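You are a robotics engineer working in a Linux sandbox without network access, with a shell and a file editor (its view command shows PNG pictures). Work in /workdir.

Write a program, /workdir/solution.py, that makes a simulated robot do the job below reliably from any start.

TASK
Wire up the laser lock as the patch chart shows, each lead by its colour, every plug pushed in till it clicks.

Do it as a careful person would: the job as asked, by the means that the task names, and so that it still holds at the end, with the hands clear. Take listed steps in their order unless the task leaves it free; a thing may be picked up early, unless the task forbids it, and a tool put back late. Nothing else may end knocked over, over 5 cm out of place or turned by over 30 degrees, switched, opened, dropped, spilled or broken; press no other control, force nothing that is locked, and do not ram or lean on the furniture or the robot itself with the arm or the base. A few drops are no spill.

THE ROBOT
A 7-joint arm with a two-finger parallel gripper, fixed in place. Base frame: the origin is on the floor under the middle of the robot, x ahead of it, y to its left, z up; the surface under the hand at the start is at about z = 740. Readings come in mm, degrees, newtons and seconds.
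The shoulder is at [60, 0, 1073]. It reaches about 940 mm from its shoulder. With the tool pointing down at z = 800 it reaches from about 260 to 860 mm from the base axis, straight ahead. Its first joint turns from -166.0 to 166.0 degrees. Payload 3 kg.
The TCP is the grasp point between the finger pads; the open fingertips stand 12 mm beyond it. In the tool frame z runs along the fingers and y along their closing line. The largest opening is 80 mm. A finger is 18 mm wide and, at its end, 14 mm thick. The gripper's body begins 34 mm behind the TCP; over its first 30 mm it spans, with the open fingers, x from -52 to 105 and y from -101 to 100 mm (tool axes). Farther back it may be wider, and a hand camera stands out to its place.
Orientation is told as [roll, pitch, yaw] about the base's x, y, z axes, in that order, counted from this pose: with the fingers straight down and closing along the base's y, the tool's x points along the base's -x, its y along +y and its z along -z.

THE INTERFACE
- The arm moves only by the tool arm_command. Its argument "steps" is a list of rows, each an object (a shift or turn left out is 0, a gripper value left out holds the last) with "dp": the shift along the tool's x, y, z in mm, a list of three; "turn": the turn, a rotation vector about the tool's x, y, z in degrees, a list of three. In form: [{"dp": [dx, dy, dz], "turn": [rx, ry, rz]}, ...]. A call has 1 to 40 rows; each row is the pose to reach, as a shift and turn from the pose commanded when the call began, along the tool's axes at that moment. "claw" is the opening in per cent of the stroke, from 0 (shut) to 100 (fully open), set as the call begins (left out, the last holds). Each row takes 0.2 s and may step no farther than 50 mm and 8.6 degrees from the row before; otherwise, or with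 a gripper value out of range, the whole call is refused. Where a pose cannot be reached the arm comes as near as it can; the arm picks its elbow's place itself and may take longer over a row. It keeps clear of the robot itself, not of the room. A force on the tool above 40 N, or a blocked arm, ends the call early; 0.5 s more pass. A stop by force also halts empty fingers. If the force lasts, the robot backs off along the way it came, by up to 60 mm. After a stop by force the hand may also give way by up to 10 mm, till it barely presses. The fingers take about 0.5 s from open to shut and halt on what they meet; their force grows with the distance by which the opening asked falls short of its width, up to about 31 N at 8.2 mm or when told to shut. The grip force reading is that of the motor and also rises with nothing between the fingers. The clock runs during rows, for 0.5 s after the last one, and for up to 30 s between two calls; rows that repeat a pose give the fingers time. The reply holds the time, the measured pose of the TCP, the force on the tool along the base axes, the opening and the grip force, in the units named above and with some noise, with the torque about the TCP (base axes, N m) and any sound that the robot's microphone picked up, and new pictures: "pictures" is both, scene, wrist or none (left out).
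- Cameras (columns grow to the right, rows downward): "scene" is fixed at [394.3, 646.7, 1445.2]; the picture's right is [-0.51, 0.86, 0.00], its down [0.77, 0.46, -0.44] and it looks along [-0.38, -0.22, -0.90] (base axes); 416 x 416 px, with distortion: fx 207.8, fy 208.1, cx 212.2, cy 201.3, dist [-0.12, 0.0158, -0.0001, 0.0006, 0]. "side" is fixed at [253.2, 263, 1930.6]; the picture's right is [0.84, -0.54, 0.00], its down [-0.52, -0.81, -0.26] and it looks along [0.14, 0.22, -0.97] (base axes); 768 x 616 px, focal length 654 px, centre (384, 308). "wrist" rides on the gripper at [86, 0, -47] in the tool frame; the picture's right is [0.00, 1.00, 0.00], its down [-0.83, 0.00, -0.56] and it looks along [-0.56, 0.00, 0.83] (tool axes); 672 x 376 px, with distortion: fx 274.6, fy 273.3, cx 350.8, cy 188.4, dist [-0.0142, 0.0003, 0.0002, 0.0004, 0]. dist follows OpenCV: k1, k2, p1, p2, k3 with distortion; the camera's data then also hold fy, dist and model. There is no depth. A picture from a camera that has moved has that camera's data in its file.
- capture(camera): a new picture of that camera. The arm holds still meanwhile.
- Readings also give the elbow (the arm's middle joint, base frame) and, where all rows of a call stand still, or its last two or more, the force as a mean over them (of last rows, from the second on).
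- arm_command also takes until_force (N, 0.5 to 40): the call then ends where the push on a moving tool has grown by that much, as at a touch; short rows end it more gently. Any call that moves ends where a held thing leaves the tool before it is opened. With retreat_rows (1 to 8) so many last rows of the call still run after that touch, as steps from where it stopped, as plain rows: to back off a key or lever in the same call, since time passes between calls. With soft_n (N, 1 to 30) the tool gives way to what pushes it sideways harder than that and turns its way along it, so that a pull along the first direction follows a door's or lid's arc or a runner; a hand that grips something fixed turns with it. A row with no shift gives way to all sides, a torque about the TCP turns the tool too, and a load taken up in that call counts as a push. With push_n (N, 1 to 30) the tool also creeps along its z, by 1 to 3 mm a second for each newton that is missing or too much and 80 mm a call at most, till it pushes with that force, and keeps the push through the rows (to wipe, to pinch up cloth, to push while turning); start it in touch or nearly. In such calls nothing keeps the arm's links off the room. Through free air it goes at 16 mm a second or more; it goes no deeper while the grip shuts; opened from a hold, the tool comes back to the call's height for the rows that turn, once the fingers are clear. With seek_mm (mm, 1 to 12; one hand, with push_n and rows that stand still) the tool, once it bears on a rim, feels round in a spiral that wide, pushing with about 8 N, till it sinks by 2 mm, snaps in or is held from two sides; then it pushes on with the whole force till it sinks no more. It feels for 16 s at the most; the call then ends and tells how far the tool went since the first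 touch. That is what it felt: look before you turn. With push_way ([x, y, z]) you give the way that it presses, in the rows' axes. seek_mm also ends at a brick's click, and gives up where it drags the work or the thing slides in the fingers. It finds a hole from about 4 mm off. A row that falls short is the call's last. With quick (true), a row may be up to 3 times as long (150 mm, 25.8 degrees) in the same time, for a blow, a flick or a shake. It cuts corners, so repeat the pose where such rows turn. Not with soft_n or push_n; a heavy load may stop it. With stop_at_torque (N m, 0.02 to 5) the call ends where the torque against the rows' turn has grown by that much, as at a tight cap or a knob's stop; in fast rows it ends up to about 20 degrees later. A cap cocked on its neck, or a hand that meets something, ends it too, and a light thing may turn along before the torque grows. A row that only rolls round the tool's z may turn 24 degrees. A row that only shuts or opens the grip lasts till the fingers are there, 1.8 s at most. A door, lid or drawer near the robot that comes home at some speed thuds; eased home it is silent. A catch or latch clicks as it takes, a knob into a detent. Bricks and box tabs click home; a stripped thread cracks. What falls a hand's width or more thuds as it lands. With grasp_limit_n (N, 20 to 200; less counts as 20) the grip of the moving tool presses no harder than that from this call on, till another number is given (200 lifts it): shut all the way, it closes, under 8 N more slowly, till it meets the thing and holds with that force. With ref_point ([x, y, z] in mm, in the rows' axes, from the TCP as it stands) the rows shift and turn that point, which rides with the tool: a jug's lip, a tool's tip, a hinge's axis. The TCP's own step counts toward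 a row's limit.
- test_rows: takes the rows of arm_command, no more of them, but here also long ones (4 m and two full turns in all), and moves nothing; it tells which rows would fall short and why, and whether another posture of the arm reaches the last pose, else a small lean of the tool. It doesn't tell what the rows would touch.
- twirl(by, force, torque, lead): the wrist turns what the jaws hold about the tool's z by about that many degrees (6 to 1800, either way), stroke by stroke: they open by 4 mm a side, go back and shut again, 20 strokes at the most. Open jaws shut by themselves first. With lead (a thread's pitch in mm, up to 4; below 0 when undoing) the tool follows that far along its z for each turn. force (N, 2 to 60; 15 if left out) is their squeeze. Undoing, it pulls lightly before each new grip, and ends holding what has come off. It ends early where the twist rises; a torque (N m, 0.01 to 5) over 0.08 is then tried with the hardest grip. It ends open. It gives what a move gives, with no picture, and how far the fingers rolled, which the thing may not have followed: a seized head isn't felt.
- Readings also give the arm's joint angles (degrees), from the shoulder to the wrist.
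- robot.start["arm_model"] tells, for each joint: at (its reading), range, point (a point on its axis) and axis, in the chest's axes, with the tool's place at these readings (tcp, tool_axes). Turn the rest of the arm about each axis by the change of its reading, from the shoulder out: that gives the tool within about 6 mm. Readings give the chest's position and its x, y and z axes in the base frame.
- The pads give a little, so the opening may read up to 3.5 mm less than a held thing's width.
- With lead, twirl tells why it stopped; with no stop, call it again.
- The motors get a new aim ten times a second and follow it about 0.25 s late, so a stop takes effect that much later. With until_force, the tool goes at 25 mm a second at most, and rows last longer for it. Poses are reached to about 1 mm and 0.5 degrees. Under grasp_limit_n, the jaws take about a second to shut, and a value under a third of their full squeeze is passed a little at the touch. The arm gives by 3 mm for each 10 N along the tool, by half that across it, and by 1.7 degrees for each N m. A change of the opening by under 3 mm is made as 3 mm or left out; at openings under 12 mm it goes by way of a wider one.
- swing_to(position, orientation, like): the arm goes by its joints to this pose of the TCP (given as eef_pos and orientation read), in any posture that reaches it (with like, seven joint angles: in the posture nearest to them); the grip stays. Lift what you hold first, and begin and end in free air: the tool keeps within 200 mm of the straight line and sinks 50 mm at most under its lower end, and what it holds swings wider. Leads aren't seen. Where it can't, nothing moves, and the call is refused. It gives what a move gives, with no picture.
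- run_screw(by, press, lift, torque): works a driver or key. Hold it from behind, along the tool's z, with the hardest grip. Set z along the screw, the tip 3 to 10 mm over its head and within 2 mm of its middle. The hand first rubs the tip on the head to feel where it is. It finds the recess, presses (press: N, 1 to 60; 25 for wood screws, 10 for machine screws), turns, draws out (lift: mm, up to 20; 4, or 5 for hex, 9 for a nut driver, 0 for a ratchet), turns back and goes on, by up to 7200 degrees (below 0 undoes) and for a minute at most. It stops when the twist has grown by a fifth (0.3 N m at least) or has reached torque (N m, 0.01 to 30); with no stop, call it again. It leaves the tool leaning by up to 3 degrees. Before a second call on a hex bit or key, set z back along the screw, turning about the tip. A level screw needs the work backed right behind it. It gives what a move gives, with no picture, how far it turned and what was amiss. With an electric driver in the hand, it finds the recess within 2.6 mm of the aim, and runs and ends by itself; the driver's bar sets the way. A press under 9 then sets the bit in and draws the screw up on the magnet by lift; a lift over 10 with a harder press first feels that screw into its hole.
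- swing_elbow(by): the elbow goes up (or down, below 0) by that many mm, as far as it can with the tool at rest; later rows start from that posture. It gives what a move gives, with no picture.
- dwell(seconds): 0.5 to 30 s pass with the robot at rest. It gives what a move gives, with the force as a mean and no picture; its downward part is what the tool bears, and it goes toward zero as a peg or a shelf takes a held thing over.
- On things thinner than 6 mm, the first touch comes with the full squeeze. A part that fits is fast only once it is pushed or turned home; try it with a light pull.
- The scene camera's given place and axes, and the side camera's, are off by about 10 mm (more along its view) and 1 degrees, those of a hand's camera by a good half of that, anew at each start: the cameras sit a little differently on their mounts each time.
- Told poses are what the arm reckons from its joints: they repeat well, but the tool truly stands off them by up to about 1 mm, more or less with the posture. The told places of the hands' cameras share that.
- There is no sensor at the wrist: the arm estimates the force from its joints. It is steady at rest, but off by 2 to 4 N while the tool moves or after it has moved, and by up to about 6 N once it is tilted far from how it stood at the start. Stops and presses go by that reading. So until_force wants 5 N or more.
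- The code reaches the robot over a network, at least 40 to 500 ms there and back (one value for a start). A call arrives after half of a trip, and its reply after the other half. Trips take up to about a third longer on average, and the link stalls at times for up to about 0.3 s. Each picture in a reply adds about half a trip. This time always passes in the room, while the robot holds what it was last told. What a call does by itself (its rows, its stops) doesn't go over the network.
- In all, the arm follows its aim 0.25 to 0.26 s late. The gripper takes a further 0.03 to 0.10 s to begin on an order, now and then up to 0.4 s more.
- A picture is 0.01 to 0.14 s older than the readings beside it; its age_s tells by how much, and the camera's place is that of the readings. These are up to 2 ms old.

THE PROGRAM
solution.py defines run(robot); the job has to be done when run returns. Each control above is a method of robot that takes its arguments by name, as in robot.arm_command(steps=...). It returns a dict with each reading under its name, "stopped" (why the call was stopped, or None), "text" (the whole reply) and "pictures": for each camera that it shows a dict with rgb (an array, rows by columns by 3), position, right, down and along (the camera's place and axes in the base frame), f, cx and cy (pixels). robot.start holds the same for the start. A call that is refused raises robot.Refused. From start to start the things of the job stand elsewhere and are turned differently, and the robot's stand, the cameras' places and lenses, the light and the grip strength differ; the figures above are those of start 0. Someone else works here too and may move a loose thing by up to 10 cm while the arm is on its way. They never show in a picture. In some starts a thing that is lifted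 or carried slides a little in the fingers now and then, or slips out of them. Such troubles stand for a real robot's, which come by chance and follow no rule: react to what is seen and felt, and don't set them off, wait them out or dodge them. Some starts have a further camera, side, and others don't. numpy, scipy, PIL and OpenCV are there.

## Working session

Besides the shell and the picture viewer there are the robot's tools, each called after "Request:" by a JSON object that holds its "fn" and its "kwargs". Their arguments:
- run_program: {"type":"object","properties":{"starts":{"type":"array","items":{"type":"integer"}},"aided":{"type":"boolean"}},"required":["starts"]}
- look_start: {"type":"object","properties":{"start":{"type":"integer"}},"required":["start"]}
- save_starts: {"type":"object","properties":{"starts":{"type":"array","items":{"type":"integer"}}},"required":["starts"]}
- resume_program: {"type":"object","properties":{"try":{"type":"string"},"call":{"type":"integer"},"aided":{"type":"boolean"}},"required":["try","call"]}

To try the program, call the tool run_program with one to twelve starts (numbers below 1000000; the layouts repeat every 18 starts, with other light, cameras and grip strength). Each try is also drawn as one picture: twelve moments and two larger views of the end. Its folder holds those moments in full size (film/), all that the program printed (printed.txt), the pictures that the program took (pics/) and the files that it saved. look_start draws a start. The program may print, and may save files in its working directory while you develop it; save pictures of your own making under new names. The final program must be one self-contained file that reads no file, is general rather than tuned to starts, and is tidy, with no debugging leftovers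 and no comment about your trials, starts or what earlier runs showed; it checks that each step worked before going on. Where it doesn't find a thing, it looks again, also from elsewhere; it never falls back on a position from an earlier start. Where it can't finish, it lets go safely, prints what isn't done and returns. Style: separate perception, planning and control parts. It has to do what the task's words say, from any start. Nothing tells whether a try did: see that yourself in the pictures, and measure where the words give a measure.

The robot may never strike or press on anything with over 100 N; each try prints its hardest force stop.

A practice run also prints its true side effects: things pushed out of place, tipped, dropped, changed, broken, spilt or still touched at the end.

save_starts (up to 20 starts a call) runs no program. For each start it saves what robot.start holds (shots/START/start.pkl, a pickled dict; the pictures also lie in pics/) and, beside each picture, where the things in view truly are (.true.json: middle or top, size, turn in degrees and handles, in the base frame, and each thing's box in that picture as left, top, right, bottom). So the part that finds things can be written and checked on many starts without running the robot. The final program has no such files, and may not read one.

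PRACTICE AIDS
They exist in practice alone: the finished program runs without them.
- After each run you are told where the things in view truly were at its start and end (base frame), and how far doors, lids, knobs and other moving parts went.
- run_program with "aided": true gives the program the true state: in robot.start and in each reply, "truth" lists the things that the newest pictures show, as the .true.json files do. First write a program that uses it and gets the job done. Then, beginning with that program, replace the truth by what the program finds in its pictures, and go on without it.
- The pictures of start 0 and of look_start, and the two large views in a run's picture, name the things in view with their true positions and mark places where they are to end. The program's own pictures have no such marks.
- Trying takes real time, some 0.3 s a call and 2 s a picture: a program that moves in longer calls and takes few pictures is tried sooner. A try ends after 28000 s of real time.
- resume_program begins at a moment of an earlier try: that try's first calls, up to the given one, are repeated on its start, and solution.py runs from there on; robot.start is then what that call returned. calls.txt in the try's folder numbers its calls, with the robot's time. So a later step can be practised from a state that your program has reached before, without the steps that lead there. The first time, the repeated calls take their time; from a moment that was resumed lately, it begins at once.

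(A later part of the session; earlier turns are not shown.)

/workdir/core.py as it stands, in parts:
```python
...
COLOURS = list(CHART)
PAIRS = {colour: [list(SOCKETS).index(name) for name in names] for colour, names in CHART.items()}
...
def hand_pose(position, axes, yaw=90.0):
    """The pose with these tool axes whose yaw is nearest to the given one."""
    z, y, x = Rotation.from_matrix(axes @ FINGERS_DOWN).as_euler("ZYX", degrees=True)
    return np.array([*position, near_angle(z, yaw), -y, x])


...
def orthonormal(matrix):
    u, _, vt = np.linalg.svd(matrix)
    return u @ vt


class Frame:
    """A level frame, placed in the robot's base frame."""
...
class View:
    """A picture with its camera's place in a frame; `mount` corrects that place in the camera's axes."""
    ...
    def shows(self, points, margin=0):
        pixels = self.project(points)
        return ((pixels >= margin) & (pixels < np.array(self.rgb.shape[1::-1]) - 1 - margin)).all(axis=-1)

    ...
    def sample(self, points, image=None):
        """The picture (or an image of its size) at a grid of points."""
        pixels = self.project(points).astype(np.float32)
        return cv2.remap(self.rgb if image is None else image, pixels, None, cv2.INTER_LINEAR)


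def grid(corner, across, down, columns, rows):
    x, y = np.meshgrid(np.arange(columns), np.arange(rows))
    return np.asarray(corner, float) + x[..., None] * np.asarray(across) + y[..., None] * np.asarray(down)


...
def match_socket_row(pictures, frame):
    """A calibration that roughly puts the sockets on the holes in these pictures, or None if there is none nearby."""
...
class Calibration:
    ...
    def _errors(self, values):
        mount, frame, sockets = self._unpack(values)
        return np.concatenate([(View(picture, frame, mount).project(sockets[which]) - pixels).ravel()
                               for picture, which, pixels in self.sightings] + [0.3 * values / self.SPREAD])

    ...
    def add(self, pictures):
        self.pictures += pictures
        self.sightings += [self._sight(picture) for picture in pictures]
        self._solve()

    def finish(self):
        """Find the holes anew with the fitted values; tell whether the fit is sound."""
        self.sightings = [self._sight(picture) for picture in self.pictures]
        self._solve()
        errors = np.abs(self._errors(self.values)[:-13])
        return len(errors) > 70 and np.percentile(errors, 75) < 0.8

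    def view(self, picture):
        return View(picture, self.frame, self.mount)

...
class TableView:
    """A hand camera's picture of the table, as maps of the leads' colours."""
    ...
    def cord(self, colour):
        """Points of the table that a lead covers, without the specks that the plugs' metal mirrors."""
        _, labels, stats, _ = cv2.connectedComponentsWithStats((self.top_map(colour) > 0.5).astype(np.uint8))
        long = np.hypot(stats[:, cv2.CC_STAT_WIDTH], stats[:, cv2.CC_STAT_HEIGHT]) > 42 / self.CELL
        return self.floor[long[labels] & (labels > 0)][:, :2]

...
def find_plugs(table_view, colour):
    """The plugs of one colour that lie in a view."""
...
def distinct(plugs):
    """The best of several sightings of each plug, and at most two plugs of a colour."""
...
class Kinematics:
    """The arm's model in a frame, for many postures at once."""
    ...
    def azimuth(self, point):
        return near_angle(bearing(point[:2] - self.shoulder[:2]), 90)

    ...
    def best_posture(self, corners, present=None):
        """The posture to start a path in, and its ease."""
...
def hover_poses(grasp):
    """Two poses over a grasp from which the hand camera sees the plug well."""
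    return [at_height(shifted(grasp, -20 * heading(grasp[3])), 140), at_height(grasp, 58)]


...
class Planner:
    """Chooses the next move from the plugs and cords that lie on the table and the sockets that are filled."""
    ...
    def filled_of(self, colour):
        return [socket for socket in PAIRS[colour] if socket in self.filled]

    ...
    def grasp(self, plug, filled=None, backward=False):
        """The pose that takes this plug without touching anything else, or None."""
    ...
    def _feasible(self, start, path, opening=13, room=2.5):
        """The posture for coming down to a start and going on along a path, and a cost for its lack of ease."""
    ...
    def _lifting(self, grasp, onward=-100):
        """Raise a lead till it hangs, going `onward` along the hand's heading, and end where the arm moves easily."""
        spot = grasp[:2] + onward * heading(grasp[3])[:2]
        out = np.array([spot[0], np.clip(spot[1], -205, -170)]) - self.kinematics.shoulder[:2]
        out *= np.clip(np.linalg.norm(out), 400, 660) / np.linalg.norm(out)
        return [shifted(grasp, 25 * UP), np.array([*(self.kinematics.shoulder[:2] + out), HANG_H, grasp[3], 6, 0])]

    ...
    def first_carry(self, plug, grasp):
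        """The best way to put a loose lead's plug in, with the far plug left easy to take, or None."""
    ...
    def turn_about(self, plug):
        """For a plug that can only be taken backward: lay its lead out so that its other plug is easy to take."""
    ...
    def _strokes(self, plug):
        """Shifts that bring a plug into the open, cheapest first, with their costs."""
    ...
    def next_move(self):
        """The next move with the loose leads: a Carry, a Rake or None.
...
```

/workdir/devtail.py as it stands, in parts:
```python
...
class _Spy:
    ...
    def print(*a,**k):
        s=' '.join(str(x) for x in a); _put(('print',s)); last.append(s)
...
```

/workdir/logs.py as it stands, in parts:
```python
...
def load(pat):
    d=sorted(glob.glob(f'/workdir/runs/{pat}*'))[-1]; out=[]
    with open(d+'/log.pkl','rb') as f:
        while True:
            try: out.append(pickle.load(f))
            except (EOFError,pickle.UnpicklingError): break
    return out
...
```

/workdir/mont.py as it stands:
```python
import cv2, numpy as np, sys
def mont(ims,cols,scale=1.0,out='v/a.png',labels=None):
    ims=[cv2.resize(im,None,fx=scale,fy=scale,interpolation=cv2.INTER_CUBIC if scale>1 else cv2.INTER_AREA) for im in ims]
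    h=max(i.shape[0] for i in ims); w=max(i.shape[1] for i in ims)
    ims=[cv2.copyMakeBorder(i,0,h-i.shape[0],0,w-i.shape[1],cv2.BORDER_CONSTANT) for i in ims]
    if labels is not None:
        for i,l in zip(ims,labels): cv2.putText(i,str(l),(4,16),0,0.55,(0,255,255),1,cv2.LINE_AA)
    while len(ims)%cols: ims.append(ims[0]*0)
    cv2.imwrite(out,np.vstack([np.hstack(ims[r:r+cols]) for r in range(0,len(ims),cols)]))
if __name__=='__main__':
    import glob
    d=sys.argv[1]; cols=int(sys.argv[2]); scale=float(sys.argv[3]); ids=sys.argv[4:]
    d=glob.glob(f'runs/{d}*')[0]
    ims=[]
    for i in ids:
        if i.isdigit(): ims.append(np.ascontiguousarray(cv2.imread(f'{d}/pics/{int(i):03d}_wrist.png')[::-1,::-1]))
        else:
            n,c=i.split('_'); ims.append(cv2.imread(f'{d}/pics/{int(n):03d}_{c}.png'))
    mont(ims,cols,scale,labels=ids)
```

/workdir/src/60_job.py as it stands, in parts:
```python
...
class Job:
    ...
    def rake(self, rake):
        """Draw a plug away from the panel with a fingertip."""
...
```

```bash
cd /workdir && ls runs/025_start214/pics | head -20; ls runs/025_start214/pics | tail -20; head -c 1500 runs/025_start214/calls.txt; echo; tail -n 130 runs/025_start214/calls.txt | cut -c1-200; cat runs/025_start214/pics/$(ls runs/025_start214/pics | grep json | tail -1); cat endcheck.py; cat devtail.py | head -80
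```

```text
000_scene.json
000_scene.png
000_side.json
000_side.png
000_wrist.json
000_wrist.png
002_wrist.json
002_wrist.png
005_wrist.json
005_wrist.png
008_wrist.json
008_wrist.png
010_wrist.json
010_wrist.png
016_wrist.json
016_wrist.png
021_wrist.json
021_wrist.png
023_wrist.json
023_wrist.png
582_wrist.json
582_wrist.png
584_wrist.json
584_wrist.png
587_wrist.json
587_wrist.png
589_wrist.json
589_wrist.png
591_wrist.json
591_wrist.png
593_wrist.json
593_wrist.png
596_wrist.json
596_wrist.png
598_wrist.json
598_wrist.png
600_wrist.json
600_wrist.png
602_wrist.json
602_wrist.png
1 4.2 s swing_to
2 5.2 s arm_command
3 8.1 s swing_to
4 9.9 s arm_command
5 13.2 s swing_to
6 14.3 s arm_command
7 16.3 s swing_to
8 17.3 s arm_command
9 19.4 s arm_command
10 23.1 s swing_to
11 24.9 s arm_command
12 26.0 s arm_command
13 27.8 s arm_command
14 32.1 s swing_to
15 33.7 s arm_command
16 34.8 s arm_command
17 36.6 s swing_to
18 37.6 s arm_command
19 39.5 s swing_to
20 40.6 s arm_command
21 44.2 s swing_to
22 45.2 s arm_command
23 47.2 s swing_to
24 48.2 s arm_command
25 50.3 s swing_to
26 51.3 s arm_command
27 54.1 s swing_to
28 55.2 s arm_command
29 57.0 s swing_to
30 58.0 s arm_command
31 59.8 s swing_to
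32 60.8 s arm_command
33 64.1 s swing_to
34 65.1 s arm_command
35 65.5 s capture
36 66.1 s capture
37 69.9 s swing_to
38 71.0 s arm_command
39 73.1 s swing_to
40 74.1 s arm_command
41 77.2 s swing_to
42 78.2 s arm_command
43 80.2 s swing_to
44 81.2 s arm_command
45 83.2 s arm_command
46 86.9 s swing_to
47 88.6 s arm_command
48 89.7 s arm_command
49 91.5 s arm_command
50 95.8 s swing_to
51 97.4 s arm_command
52 98.4 s arm_command
53 100.3 s swing_to
54 101.3 s arm_command
55 103.2 s swing_to
56 104.3 s arm_command
57 108.0 s swing_to
58 109.0 s arm_command
59 111.0 s swing_to
60 112.0 s arm_command
61 114.0 s swing_to
62 115.0 s arm_command
63 117.9 s swing_to
64 118.9 s arm_command
65 120.7 s swing_to
66 121.7 s arm_command
67 123.5 s swing_to
68 124.5 s arm_command
69 127.8 s swing_to
70 128.8 s arm_command
71 130.7 s swing_to
72 131.7 s arm_command
73 134.5 s
415 976.4 s arm_command
416 978.5 s swing_to
417 979.6 s arm_command
418 981.6 s swing_to
419 982.7 s arm_command
420 985.5 s swing_to
421 985.9 s test_rows
422 987.1 s arm_command
423 992.1 s arm_command
424 994.1 s arm_command
425 997.2 s arm_command
426 999.0 s arm_command
427 1000.6 s arm_command
428 1003.0 s swing_to
429 1004.1 s arm_command
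430 1006.1 s swing_to
431 1007.1 s arm_command
432 1010.0 s swing_to
433 1011.7 s arm_command
434 1014.2 s arm_command
435 1016.8 s swing_to
436 1018.2 s arm_command
437 1019.3 s arm_command
438 1019.8 s test_rows
439 1021.4 s arm_command
440 1022.8 s arm_command
441 1024.5 s arm_command
442 1026.7 s arm_command
443 1028.3 s arm_command
444 1034.1 s arm_command
445 1039.5 s arm_command
446 1042.4 s arm_command
447 1046.1 s arm_command
448 1048.5 s arm_command
449 1055.2 s arm_command
450 1056.4 s arm_command
451 1058.0 s arm_command
452 1062.0 s arm_command
453 1064.3 s arm_command
454 1066.8 s arm_command
455 1068.2 s arm_command
456 1069.6 s arm_command
457 1072.3 s swing_to
458 1073.4 s arm_command
459 1076.9 s swing_to
460 1077.9 s arm_command
461 1078.5 s test_rows
462 1080.1 s arm_command
463 1081.5 s arm_command
464 1083.2 s arm_command
465 1085.3 s arm_command
466 1086.9 s arm_command
467 1093.3 s arm_command
468 1094.6 s arm_command
469 1096.2 s arm_command
470 1100.5 s arm_command
471 1102.5 s arm_command
472 1104.5 s arm_command
473 1106.1 s arm_command
474 1107.5 s arm_command
475 1109.4 s swing_to
476 1110.4 s arm_command
477 1113.1 s swing_to
478 1114.9 s arm_command
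479 1117.7 s swing_to
480 1119.5 s arm_command
481 1121.4 s arm_command
482 1122.9 s swing_to
483 1123.9 s arm_command
484 1126.5 s swing_to
485 1128.3 s arm_command
486 1130.4 s swing_to
487 1131.5 s arm_command
488 1133.1 s swing_to
489 1134.2 s arm_command
490 1136.2 s arm_command
491 1137.7 s swing_to
492 1138.7 s arm_command
493 1140.4 s swing_to
494 1141.4 s arm_command
495 1144.3 s swing_to
496 1146.0 s arm_command
497 1148.7 s swing_to
498 1150.5 s arm_command
499 1152.5 s arm_command
500 1153.9 s swing_to
501 1154.9 s arm_command
502 1157.5 s swing_to
503 1159.3 s arm_command
504 1161.2 s swing_to
505 1162.2 s arm_command
506 1164.0 s swing_to
507 1165.1 s arm_command
508 1167.0 s arm_command
509 1168.5 s swing_to
510 1169.5 s arm_command
511 1171.9 s swing_to
512 1173.7 s arm_command
513 1175.9 s swing_to
514 1176.9 s arm_command
515 1179.5 s swing_to
516 1181.3 s arm_command
517 1183.2 s arm_command
518 1184.7 s swing_to
519 1185.7 s arm_command
520 1188.3 s swing_to
521 1190.1 s arm_command
522 1192.7 s swing_to
523 1194.5 s arm_command
524 1197.0 s swing_to
525 1198.8 s arm_command
526 1200.7 s arm_command
527 1202.3 s swing_to
528 1203.3 s arm_command
529 1205.1 s swing_to
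530 1206.1 s arm_command
531 1208.1 s swing_to
532 1209.1 s arm_command
533 1211.2 s swing_to
534 1212.2 s arm_command
535 1214.1 s arm_command
536 1215.6 s swing_to
537 1216.6 s arm_command
538 1218.6 s swing_to
539 1219.6 s arm_command
540 1222.0 s swing_to
541 1223.0 s arm_command
542 1224.8 s swing_to
543 1225.9 s arm_command
544 1227.8 s arm_command
{"position": [623.8, 462.0, 1012.0], "right": [-0.9671, 0.0711, -0.2445], "down": [-0.011, 0.9476, 0.3193], "along": [0.2544, 0.3115, -0.9156], "f": 274.6, "cx": 350.8, "cy": 188.4, "fy": 273.3, "dist": [-0.0142, 0.0003, 0.0002, 0.0004, 0], "model": "radial", "age_s": 0.046}# the last four hand pictures of each try (the final inspection), upright and cropped to the sockets
import glob,sys,cv2,numpy as np
from mont import mont
ds=[d for d in sorted(glob.glob(f'runs/{sys.argv[1]}*'))][int(sys.argv[2]):int(sys.argv[3])]
ims=[];lab=[]
for d in ds:
    fs=sorted(glob.glob(d+'/pics/*_wrist.png'),key=lambda f:int(f.split('/')[-1].split('_')[0]))[-4:]
    for f in fs:
        im=cv2.imread(f)[::-1,::-1]; im=(255*(im/255.)**0.7).astype(np.uint8)
        ims.append(np.ascontiguousarray(im[0:230,100:550])); lab.append(d[-3:])
mont(ims,4,1.0,labels=lab)


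# ---- development wrapper
import pickle as _pk, time as _tm, traceback as _tb
_LOG=[]
def _put(x):
    with open('log.pkl','ab') as f: _pk.dump(x,f)
def _plain(x):
    if isinstance(x,tuple) and hasattr(x,'_fields'): return {'_':type(x).__name__,**{k:_plain(v) for k,v in x._asdict().items()}}
    if isinstance(x,(list,tuple)): return [_plain(v) for v in x]
    return x
def note(tag,val=None): _put(('note',tag,_plain(val)))
def _slim(r):
    r=dict(r); r['pictures']={c:{**p,'rgb':cv2.imencode('.png',p['rgb'],[cv2.IMWRITE_PNG_COMPRESSION,1])[1]} for c,p in (r.get('pictures') or {}).items()}; return r
class _Spy:
    def __init__(s,r): s._r=r; s.start=r.start; s.Refused=r.Refused; s.n=0; _put(('start',_slim(r.start)))
    def __getattr__(s,name):
        def f(**kw):
            s.n+=1
            try: r=getattr(s._r,name)(**kw)
            except s.Refused as e:
                _put(('refused',s.n,name,kw,str(e))); raise
            _put(('call',s.n,name,kw,_slim(r)))
            if r.get('time_s',0)>CAP: raise SystemError('cap')
            return r
        return f
_run=run
def run(robot):
    global print
    _p=print; t=_tm.time(); last=[]
    def print(*a,**k):
        s=' '.join(str(x) for x in a); _put(('print',s)); last.append(s)
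    try: _run(_Spy(robot))
    except SystemError: print('time cap')
    except Exception: print(_tb.format_exc()[-500:])
    for s in last[-TAIL:]: _p(s)
    _p('wall',round(_tm.time()-t),'cpu',round(_tm.process_time()))
TAIL=1; CAP=2200
```

```bash
cd /workdir && cat mont.py; python3 - <<'E'
import glob,cv2,numpy as np
from mont import mont
d='runs/025_start214'
fs=sorted(glob.glob(d+'/pics/*_wrist.png'),key=lambda f:int(f.split('/')[-1].split('_')[0]))
print([f.split('/')[-1][:3] for f in fs])
sel=fs[-12:]
ims=[np.ascontiguousarray((255*(cv2.imread(f)[::-1,::-1]/255.)**0.7).astype(np.uint8)) for f in sel]
mont(ims,3,1.0,labels=[f.split('/')[-1][:3] for f in sel])
E
```

```text
import cv2, numpy as np, sys
def mont(ims,cols,scale=1.0,out='v/a.png',labels=None):
    ims=[cv2.resize(im,None,fx=scale,fy=scale,interpolation=cv2.INTER_CUBIC if scale>1 else cv2.INTER_AREA) for im in ims]
    h=max(i.shape[0] for i in ims); w=max(i.shape[1] for i in ims)
    ims=[cv2.copyMakeBorder(i,0,h-i.shape[0],0,w-i.shape[1],cv2.BORDER_CONSTANT) for i in ims]
    if labels is not None:
        for i,l in zip(ims,labels): cv2.putText(i,str(l),(4,16),0,0.55,(0,255,255),1,cv2.LINE_AA)
    while len(ims)%cols: ims.append(ims[0]*0)
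    cv2.imwrite(out,np.vstack([np.hstack(ims[r:r+cols]) for r in range(0,len(ims),cols)]))
if __name__=='__main__':
    import glob
    d=sys.argv[1]; cols=int(sys.argv[2]); scale=float(sys.argv[3]); ids=sys.argv[4:]
    d=glob.glob(f'runs/{d}*')[0]
    ims=[]
    for i in ids:
        if i.isdigit(): ims.append(np.ascontiguousarray(cv2.imread(f'{d}/pics/{int(i):03d}_wrist.png')[::-1,::-1]))
        else:
            n,c=i.split('_'); ims.append(cv2.imread(f'{d}/pics/{int(n):03d}_{c}.png'))
    mont(ims,cols,scale,labels=ids)
['000', '002', '005', '008', '010', '016', '021', '023', '026', '029', '031', '034', '036', '039', '041', '044', '048', '051', '054', '056', '062', '067', '069', '072', '075', '077', '080', '082', '085', '087', '090', '092', '094', '100', '111', '113', '116', '119', '122', '135', '144', '146', '150', '156', '161', '185', '187', '190', '196', '204', '207', '209', '213', '222', '224', '227', '229', '232', '244', '253', '268', '276', '278', '281', '287', '295', '298', '300', '302', '305', '317', '326', '328', '331', '336', '345', '347', '349', '351', '354', '365', '373', '375', '379', '384', '392', '394', '396', '399', '408', '410', '412', '415', '418', '428', '437', '439', '442', '447', '455', '458', '460', '470', '472', '474', '485', '487', '489', '493', '496', '507', '515', '517', '520', '525', '533', '536', '538', '541', '543', '545', '547', '550', '552', '554', '556', '559', '561', '563', '565', '568', '571', '573', '575', '578', '580', '582', '584', '587', '589', '591', '593', '596', '598', '600', '602']
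```

View /workdir/v/a.png

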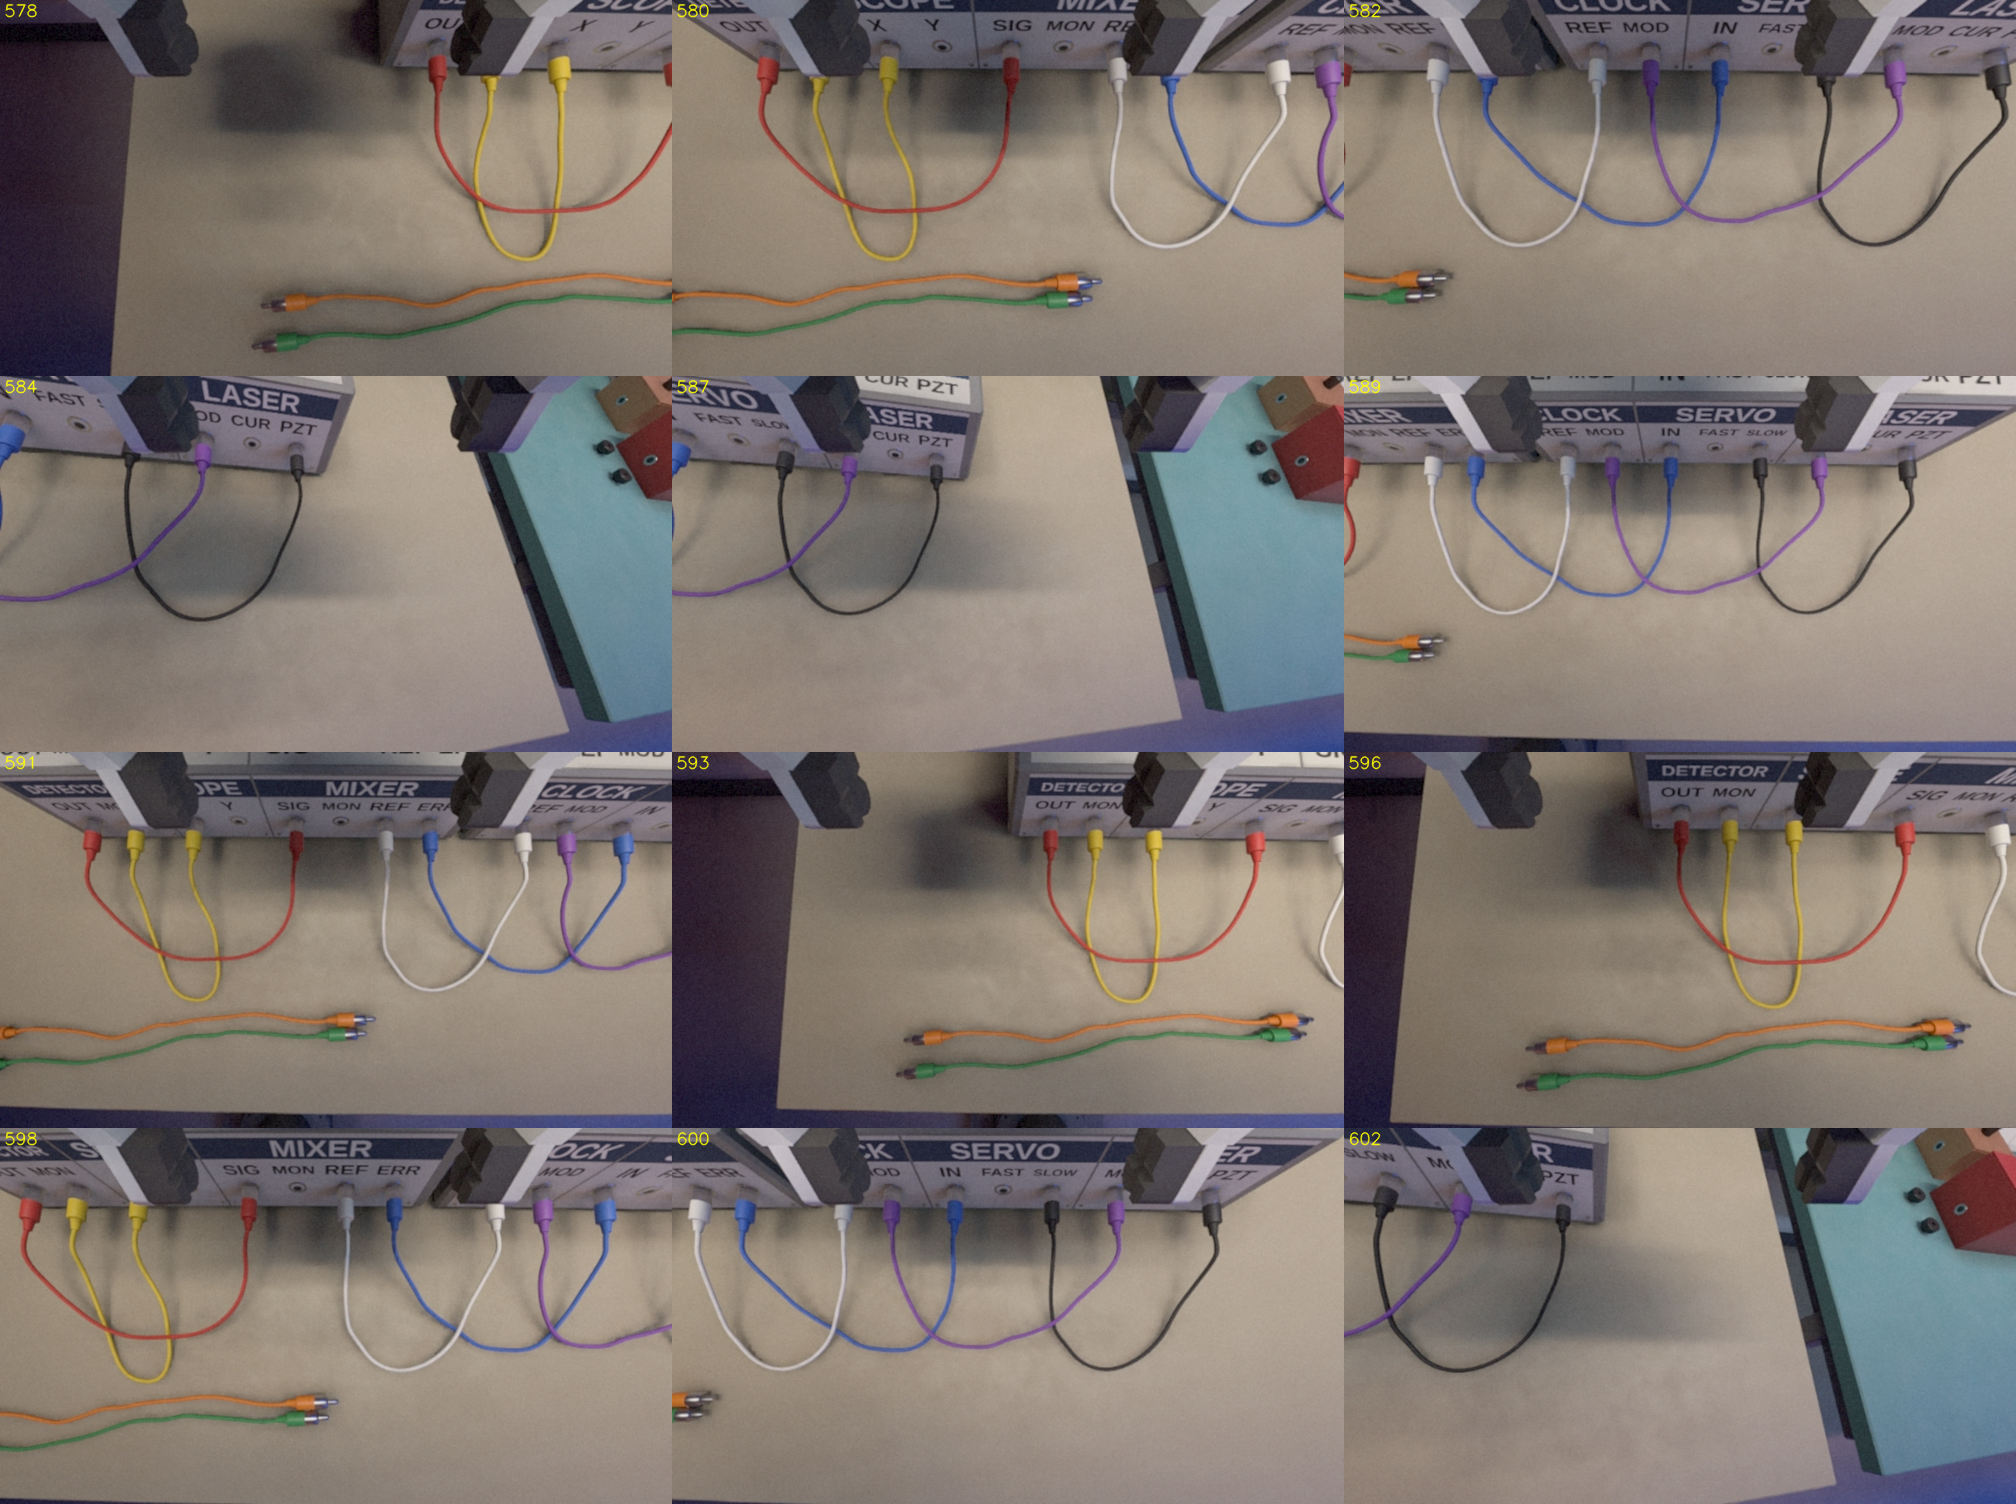

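Request:
{"fn": "save_starts", "kwargs": {"starts": [214,220,199,216,219]}}

```text
shots/214: start.pkl, pics/000_scene.true.json, pics/000_wrist.true.json, pics/000_side.true.json
shots/220: start.pkl, pics/000_scene.true.json, pics/000_wrist.true.json, pics/000_side.true.json
shots/199: start.pkl, pics/000_scene.true.json, pics/000_wrist.true.json, pics/000_side.true.json
shots/216: start.pkl, pics/000_scene.true.json, pics/000_wrist.true.json, pics/000_side.true.json
shots/219: start.pkl, pics/000_scene.true.json, pics/000_wrist.true.json, pics/000_side.true.json
```

```bash
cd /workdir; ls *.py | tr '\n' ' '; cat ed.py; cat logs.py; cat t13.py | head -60
```

```text
base.py chart.py cl.py common.py core.py cs.py data.py devtail.py e50.py e51.py e52.py ed.py endcheck.py exp_lay.py exp_stress.py exp_tail.py final_024.py geo.py kin.py logs.py mk_resume.py mont.py old_core.py pl.py solution.py t1.py t10.py t11.py t12.py t13.py t14.py t15.py t16.py t17.py t18.py t19.py t2.py t20.py t21.py t22.py t23.py t24.py t24b.py t25.py t26.py t27.py t28.py t29.py t3.py t30.py t31.py t32.py t33.py t34.py t35.py t36.py t37.py t38.py t39.py t4.py t40.py t41.py t42.py t43.py t44.py t45.py t46.py t47.py t48.py t49.py t5.py t50.py t51.py t52.py t53.py t54.py t55.py t56.py t57.py t58.py t59.py t6.py t60.py t61.py t62.py t7.py t8.py t9.py top.py vw.py def edit(path, *pairs):
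    s=open(path).read()
    for old,new in pairs:
        if isinstance(old,tuple):
            a=s.index(old[0]); b=s.index(old[1],a) if old[1] else len(s); s=s[:a]+new+s[b:]
        else:
            assert s.count(old)==1,(path,old,s.count(old)); s=s.replace(old,new)
    open(path,'w').write(s)
import pickle,glob,cv2,numpy as np
def load(pat):
    d=sorted(glob.glob(f'/workdir/runs/{pat}*'))[-1]; out=[]
    with open(d+'/log.pkl','rb') as f:
        while True:
            try: out.append(pickle.load(f))
            except (EOFError,pickle.UnpicklingError): break
    return out
def pic(r,c='wrist'):
    p=dict(r['pictures'][c]); p['rgb']=cv2.imdecode(p['rgb'],1); return p
# planner dry run on the first survey of logged runs
from top import *
import time,glob
for d in [d for pat in sys.argv[1:] for d in sorted(glob.glob(f'runs/{pat}*'))]:
    st=d[5:]; L=load(st); c=[e[2] for e in L if e[0]=='note' and e[1]=='cal']
    if not c: continue
    o,y,m,S=c[0]
    P=Planner(Kinematics(L[0][1],Frame(o,y)),S); V=[TableView(v,v.hand,v.opening,[]) for v in (shots(st,'survey') if st<'013' else surveys(st)[0][0][0])]
    P.plugs=distinct([p for v in V for c in COLOURS for p in find_plugs(v,c)]); P.cords={c:KDTree(np.vstack([v.cord(c) for v in V])) for c in COLOURS}
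    out=[];t=time.time()
    for _ in range(18):
        m=P.next_move()
        if m is None: break
        if isinstance(m,Rake):
            out.append(f'rake {m.plug.colour}{m.plug.at[:2].round().astype(int).tolist()} o{m.opening} c{m.cost:.0f}'); sh=m.stroke[1][:3]-m.start[:3]; sh[2]=0; P.note_setback('rake',m.plug)
            P.plugs=[p if p is not m.plug else p._replace(at=p.at+sh,yaw=p.yaw-25*np.sign(heading(p.yaw)[0])) for p in P.plugs]
        elif m.socket is None:
            P.note_setback('turn',m.plug)
            out.append(f'turn {m.plug.colour}@{m.far_plug.at[:2]}'); P.plugs=[p for p in P.plugs if p.colour!=m.plug.colour]+[m.far_plug,m.far_plug._replace(at=m.far_plug.at+[330,0,0],yaw=0)]
        else:
            out.append(f'{m.plug.colour}>{m.socket}@{m.far_plug.at[0]:.0f},{m.far_plug.at[1]:.0f} c{m.cost:.1f}'); P.filled|=set(PAIRS[m.plug.colour]); P.plugs=[p for p in P.plugs if p.colour!=m.plug.colour]; P.cords[m.plug.colour]=KDTree(np.zeros((0,2)))
    print(st,len(P.filled),round(time.time()-t,1),{k:int(v) for k,v in P.leans.items() if v},[int(r) for r in P.rolls if r],'; '.join(out))
```

```bash
cd /workdir && cat > rb.py <<'E'
# rebuild calibration / planner state from a final-build run's pictures
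import glob,json,pickle,cv2,numpy as np
from core import *
def pics(d):
    out={}
    for f in sorted(glob.glob(d+'/pics/*_wrist.png')):
        p=json.load(open(f[:-3]+'json')); p['rgb']=cv2.imread(f)[...,::-1].copy(); out[int(f.split('/')[-1].split('_')[0])]=p
    return out
IN_TOOL=orthonormal(np.array([[0,1,0],[-0.83,0,-0.56],[-0.56,0,0.83]]).T)
def hand_of(p,frame):
    v=View(p,frame); axes=v.axes@IN_TOOL.T
    return hand_pose(v.eye-axes@[86,0,-47],axes)
def calib(P,origin,yaw,ids):
    c=match_socket_row([P[i] for i in ids[:2]],Frame(origin,yaw)); c.add([P[i] for i in ids[:2]])
    for i in ids[2:]: c.add([P[i]])
    print('sound',c.finish(),c.frame.origin.round(1),round(c.frame.yaw,2))
    return c
def state(start,c,P,ids,filled):
    pl=Planner(Kinematics(pickle.load(open(f'shots/{start}/start.pkl','rb')),c.frame),c.sockets); pl.filled=set(filled)
    V=[TableView(c.view(P[i]),hand_of(P[i],c.frame),80,c.sockets[sorted(filled)]) for i in ids]
    loose=[k for k in COLOURS if len(pl.filled_of(k))<2]
    pl.plugs=distinct([p for v in V for k in loose for p in find_plugs(v,k)])
    pl.cords={k:KDTree(np.vstack([v.cord(k) for v in V]+[np.zeros((0,2))])) for k in COLOURS}
    return pl,V
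E
cat > t70.py <<'E'
from rb import *
P=pics('runs/025_start214')
F=Frame([-98,653.5,740],0)
for i in list(P)[:34]: print(i,hand_of(P[i],F).round())
E
python3 t70.py
```

```text
0 [ 131. -206.  349.    0.    0.    0.]
2 [ 177. -124.  180.   90.    0.    0.]
5 [ 507. -124.  180.   90.    0.    0.]
8 [ 130. -100.  102.  122.   12.  -16.]
10 [ 69. -82.  86.  90.  21.  -0.]
16 [   8. -101.  101.   58.   26.   16.]
21 [310. -99. 101. 122.  12. -16.]
23 [249. -82.  85.  90.  21.  -0.]
26 [ 189. -100.  101.   58.   26.   16.]
29 [510. -99. 102. 122.  12. -16.]
31 [449. -82.  85.  90.  21.   0.]
34 [389. -99. 101.  58.  26.  16.]
36 [690. -99. 102. 122.  12. -16.]
39 [629. -81.  86.  90.  21.  -0.]
41 [568. -99. 102.  58.  26.  16.]
44 [ 462. -349.  483.   45.   -5.   -0.]
48 [ 177. -124.  179.   90.    0.    0.]
51 [ 507. -124.  180.   90.    0.    0.]
54 [ 130. -100.  101.  122.   12.  -16.]
56 [ 69. -82.  85.  90.  21.  -0.]
62 [   8. -101.  101.   58.   26.   16.]
67 [309. -99. 102. 122.  12. -16.]
69 [249. -82.  86.  90.  21.  -0.]
72 [189. -99. 102.  58.  26.  16.]
75 [510. -98. 101. 122.  12. -16.]
77 [449. -81.  86.  90.  21.  -0.]
80 [388. -99. 101.  58.  26.  16.]
82 [690. -98. 101. 122.  12. -16.]
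85 [629. -80.  86.  90.  21.   0.]
87 [568. -98. 101.  58.  26.  16.]
90 [ 647. -128.  226.   83.  -15.  -13.]
92 [338. -76. 209.  90. -29.  -0.]
94 [-22. -79. 208.  90. -29.   0.]
100 [353. -73. 142. 102.  20.   0.]
```

```bash
cd /workdir && cat > t70.py <<'E'
from rb import *
P=pics('runs/025_start214')
for ids in ([2,5,8,10,16,21,23,26,29,31,34,36,39,41],[48,51,54,56,62,67,69,72,75,77,80,82,85,87]):
    c=calib(P,[-98,653.5,740],0,ids)
    e=np.abs(c._errors(c.values)[:-13]); print(len(e),np.percentile(e,[50,75,90]).round(2),[len(s[1]) for s in c.sightings],c.values.round(2))
pickle.dump(c,open('c214.pkl','wb'))
filled=set(range(16))-set(PAIRS['green'])-set(PAIRS['orange'])
pl,V=state(214,c,P,[596,598,600,602],filled)
print('leans',pl.leans,'shoulder',pl.kinematics.shoulder,'mast',pl.kinematics.mast)
for p in pl.plugs:
    g=pl.grasp(p); gb=pl.grasp(p,backward=True)
    print(p.colour,p.at.round(),round(p.yaw),round(p.quality,2),'grasp',None if g is None else g.round(),'back',None if gb is None else gb.round(),'az',round(pl.kinematics.azimuth(p.at)))
    if g is not None: print('   lift',pl._feasible(g,pl._lifting(g)),pl.kinematics.best_posture([*hover_poses(g),g,*pl._lifting(g)]),pl.first_carry(p,g) is not None)
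    if gb is not None: print('   liftb',pl._feasible(gb,pl._lifting(gb,100)), pl.turn_about(p) is not None)
    print('   strokes',pl._strokes(p)[:2],'rake',pl.rake(p) is not None)
print(pl.next_move())
E
python3 t70.py
```

```text
sound False [-100.3  652.4  742.1] 0.37
222 [0.34 0.82 1.22] [11, 11, 8, 7, 7, 7, 8, 11, 7, 9, 8, 4, 6, 7] [-0.3   0.28 12.26 -0.26  0.59 -0.18 -4.32 -0.87  2.11  0.37  0.71 -0.48
 -0.21]
sound True [-100.4  652.3  742.5] 0.38
222 [0.39 0.72 1.09] [11, 11, 8, 7, 7, 7, 8, 11, 7, 9, 8, 4, 6, 7] [ 0.08  0.26 12.03 -0.32  0.53 -0.15 -4.27 -1.06  2.46  0.38  0.73 -0.76
 -0.27]
leans {'red': np.float64(0.0), 'yellow': np.float64(0.0), 'green': np.float64(0.0), 'white': np.float64(0.0), 'blue': np.float64(0.0), 'purple': np.float64(0.0), 'orange': np.float64(0.0), 'black': np.float64(0.0)} shoulder [ 155.96330457 -653.35068143  330.54296525] mast [ -62.83711579 -486.89532389 -742.45703475]
orange [-115. -199.    6.] 186 0.97 grasp None back None az 121
   strokes [] rake False
green [-121. -230.    6.] 188 0.95 grasp None back None az 123
   strokes [] rake False
orange [ 241. -180.    6.] 4 0.92 grasp None back None az 80
   strokes [] rake False
green [ 233. -194.    6.] 3 0.89 grasp None back None az 80
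   strokes [] rake False
None
```

```bash
cd /workdir && cat > tv.py <<'E'
# top mosaics of the surveys of a final-build run: tv.py RUN ox oy yaw
import sys
from rb import *
from mont import mont
def mosaic(V):
    pts=grid([-270,30,3],[1,0,0],[0,-1,0],1220,330); out=np.zeros((330,1220,3),np.uint8); best=np.full((330,1220),1e9)
    for v in V:
        d=np.where(v.shows(pts,2),np.linalg.norm(pts[...,:2]-v.eye[:2],axis=2),1e10); m=d<best; out[m]=v.sample(pts)[m]; best=np.minimum(best,d)
    return np.ascontiguousarray((255*(out[...,::-1]/255.)**0.7).astype(np.uint8))
def groups(P,F):
    G=[];last=False
    for i,p in P.items():
        h=hand_of(p,F); s=h[2]>165 and h[4]<-3 and h[2]<300
        if s:
            if not last: G.append([])
            G[-1].append(i)
        last=s
    return G
if __name__=='__main__':
    P=pics(glob.glob(f'runs/{sys.argv[1]}*')[0]); F=Frame([float(sys.argv[2]),float(sys.argv[3]),741],float(sys.argv[4]))
    G=[g for g in groups(P,F) if len(g)>=int(sys.argv[5])][int(sys.argv[6]):int(sys.argv[7])]
    mont([mosaic([View(P[i],F) for i in g[:4]]) for g in G],2,0.8,labels=[str(g[:4]) for g in G])
E
python3 tv.py 025_start214 -98 653.5 0 3 0 12; grep -v -E "s (arm_command|swing_to|test_rows|capture)$" runs/025_start220/calls.txt; cat runs/025_start220/printed.txt | tail -5
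```

```text
orange plug clicked into LASER CUR
orange plug clicked into SERVO FAST
white plug clicked into MIXER REF
white plug clicked into CLOCK REF
all eight leads are in, and every plug has clicked
```

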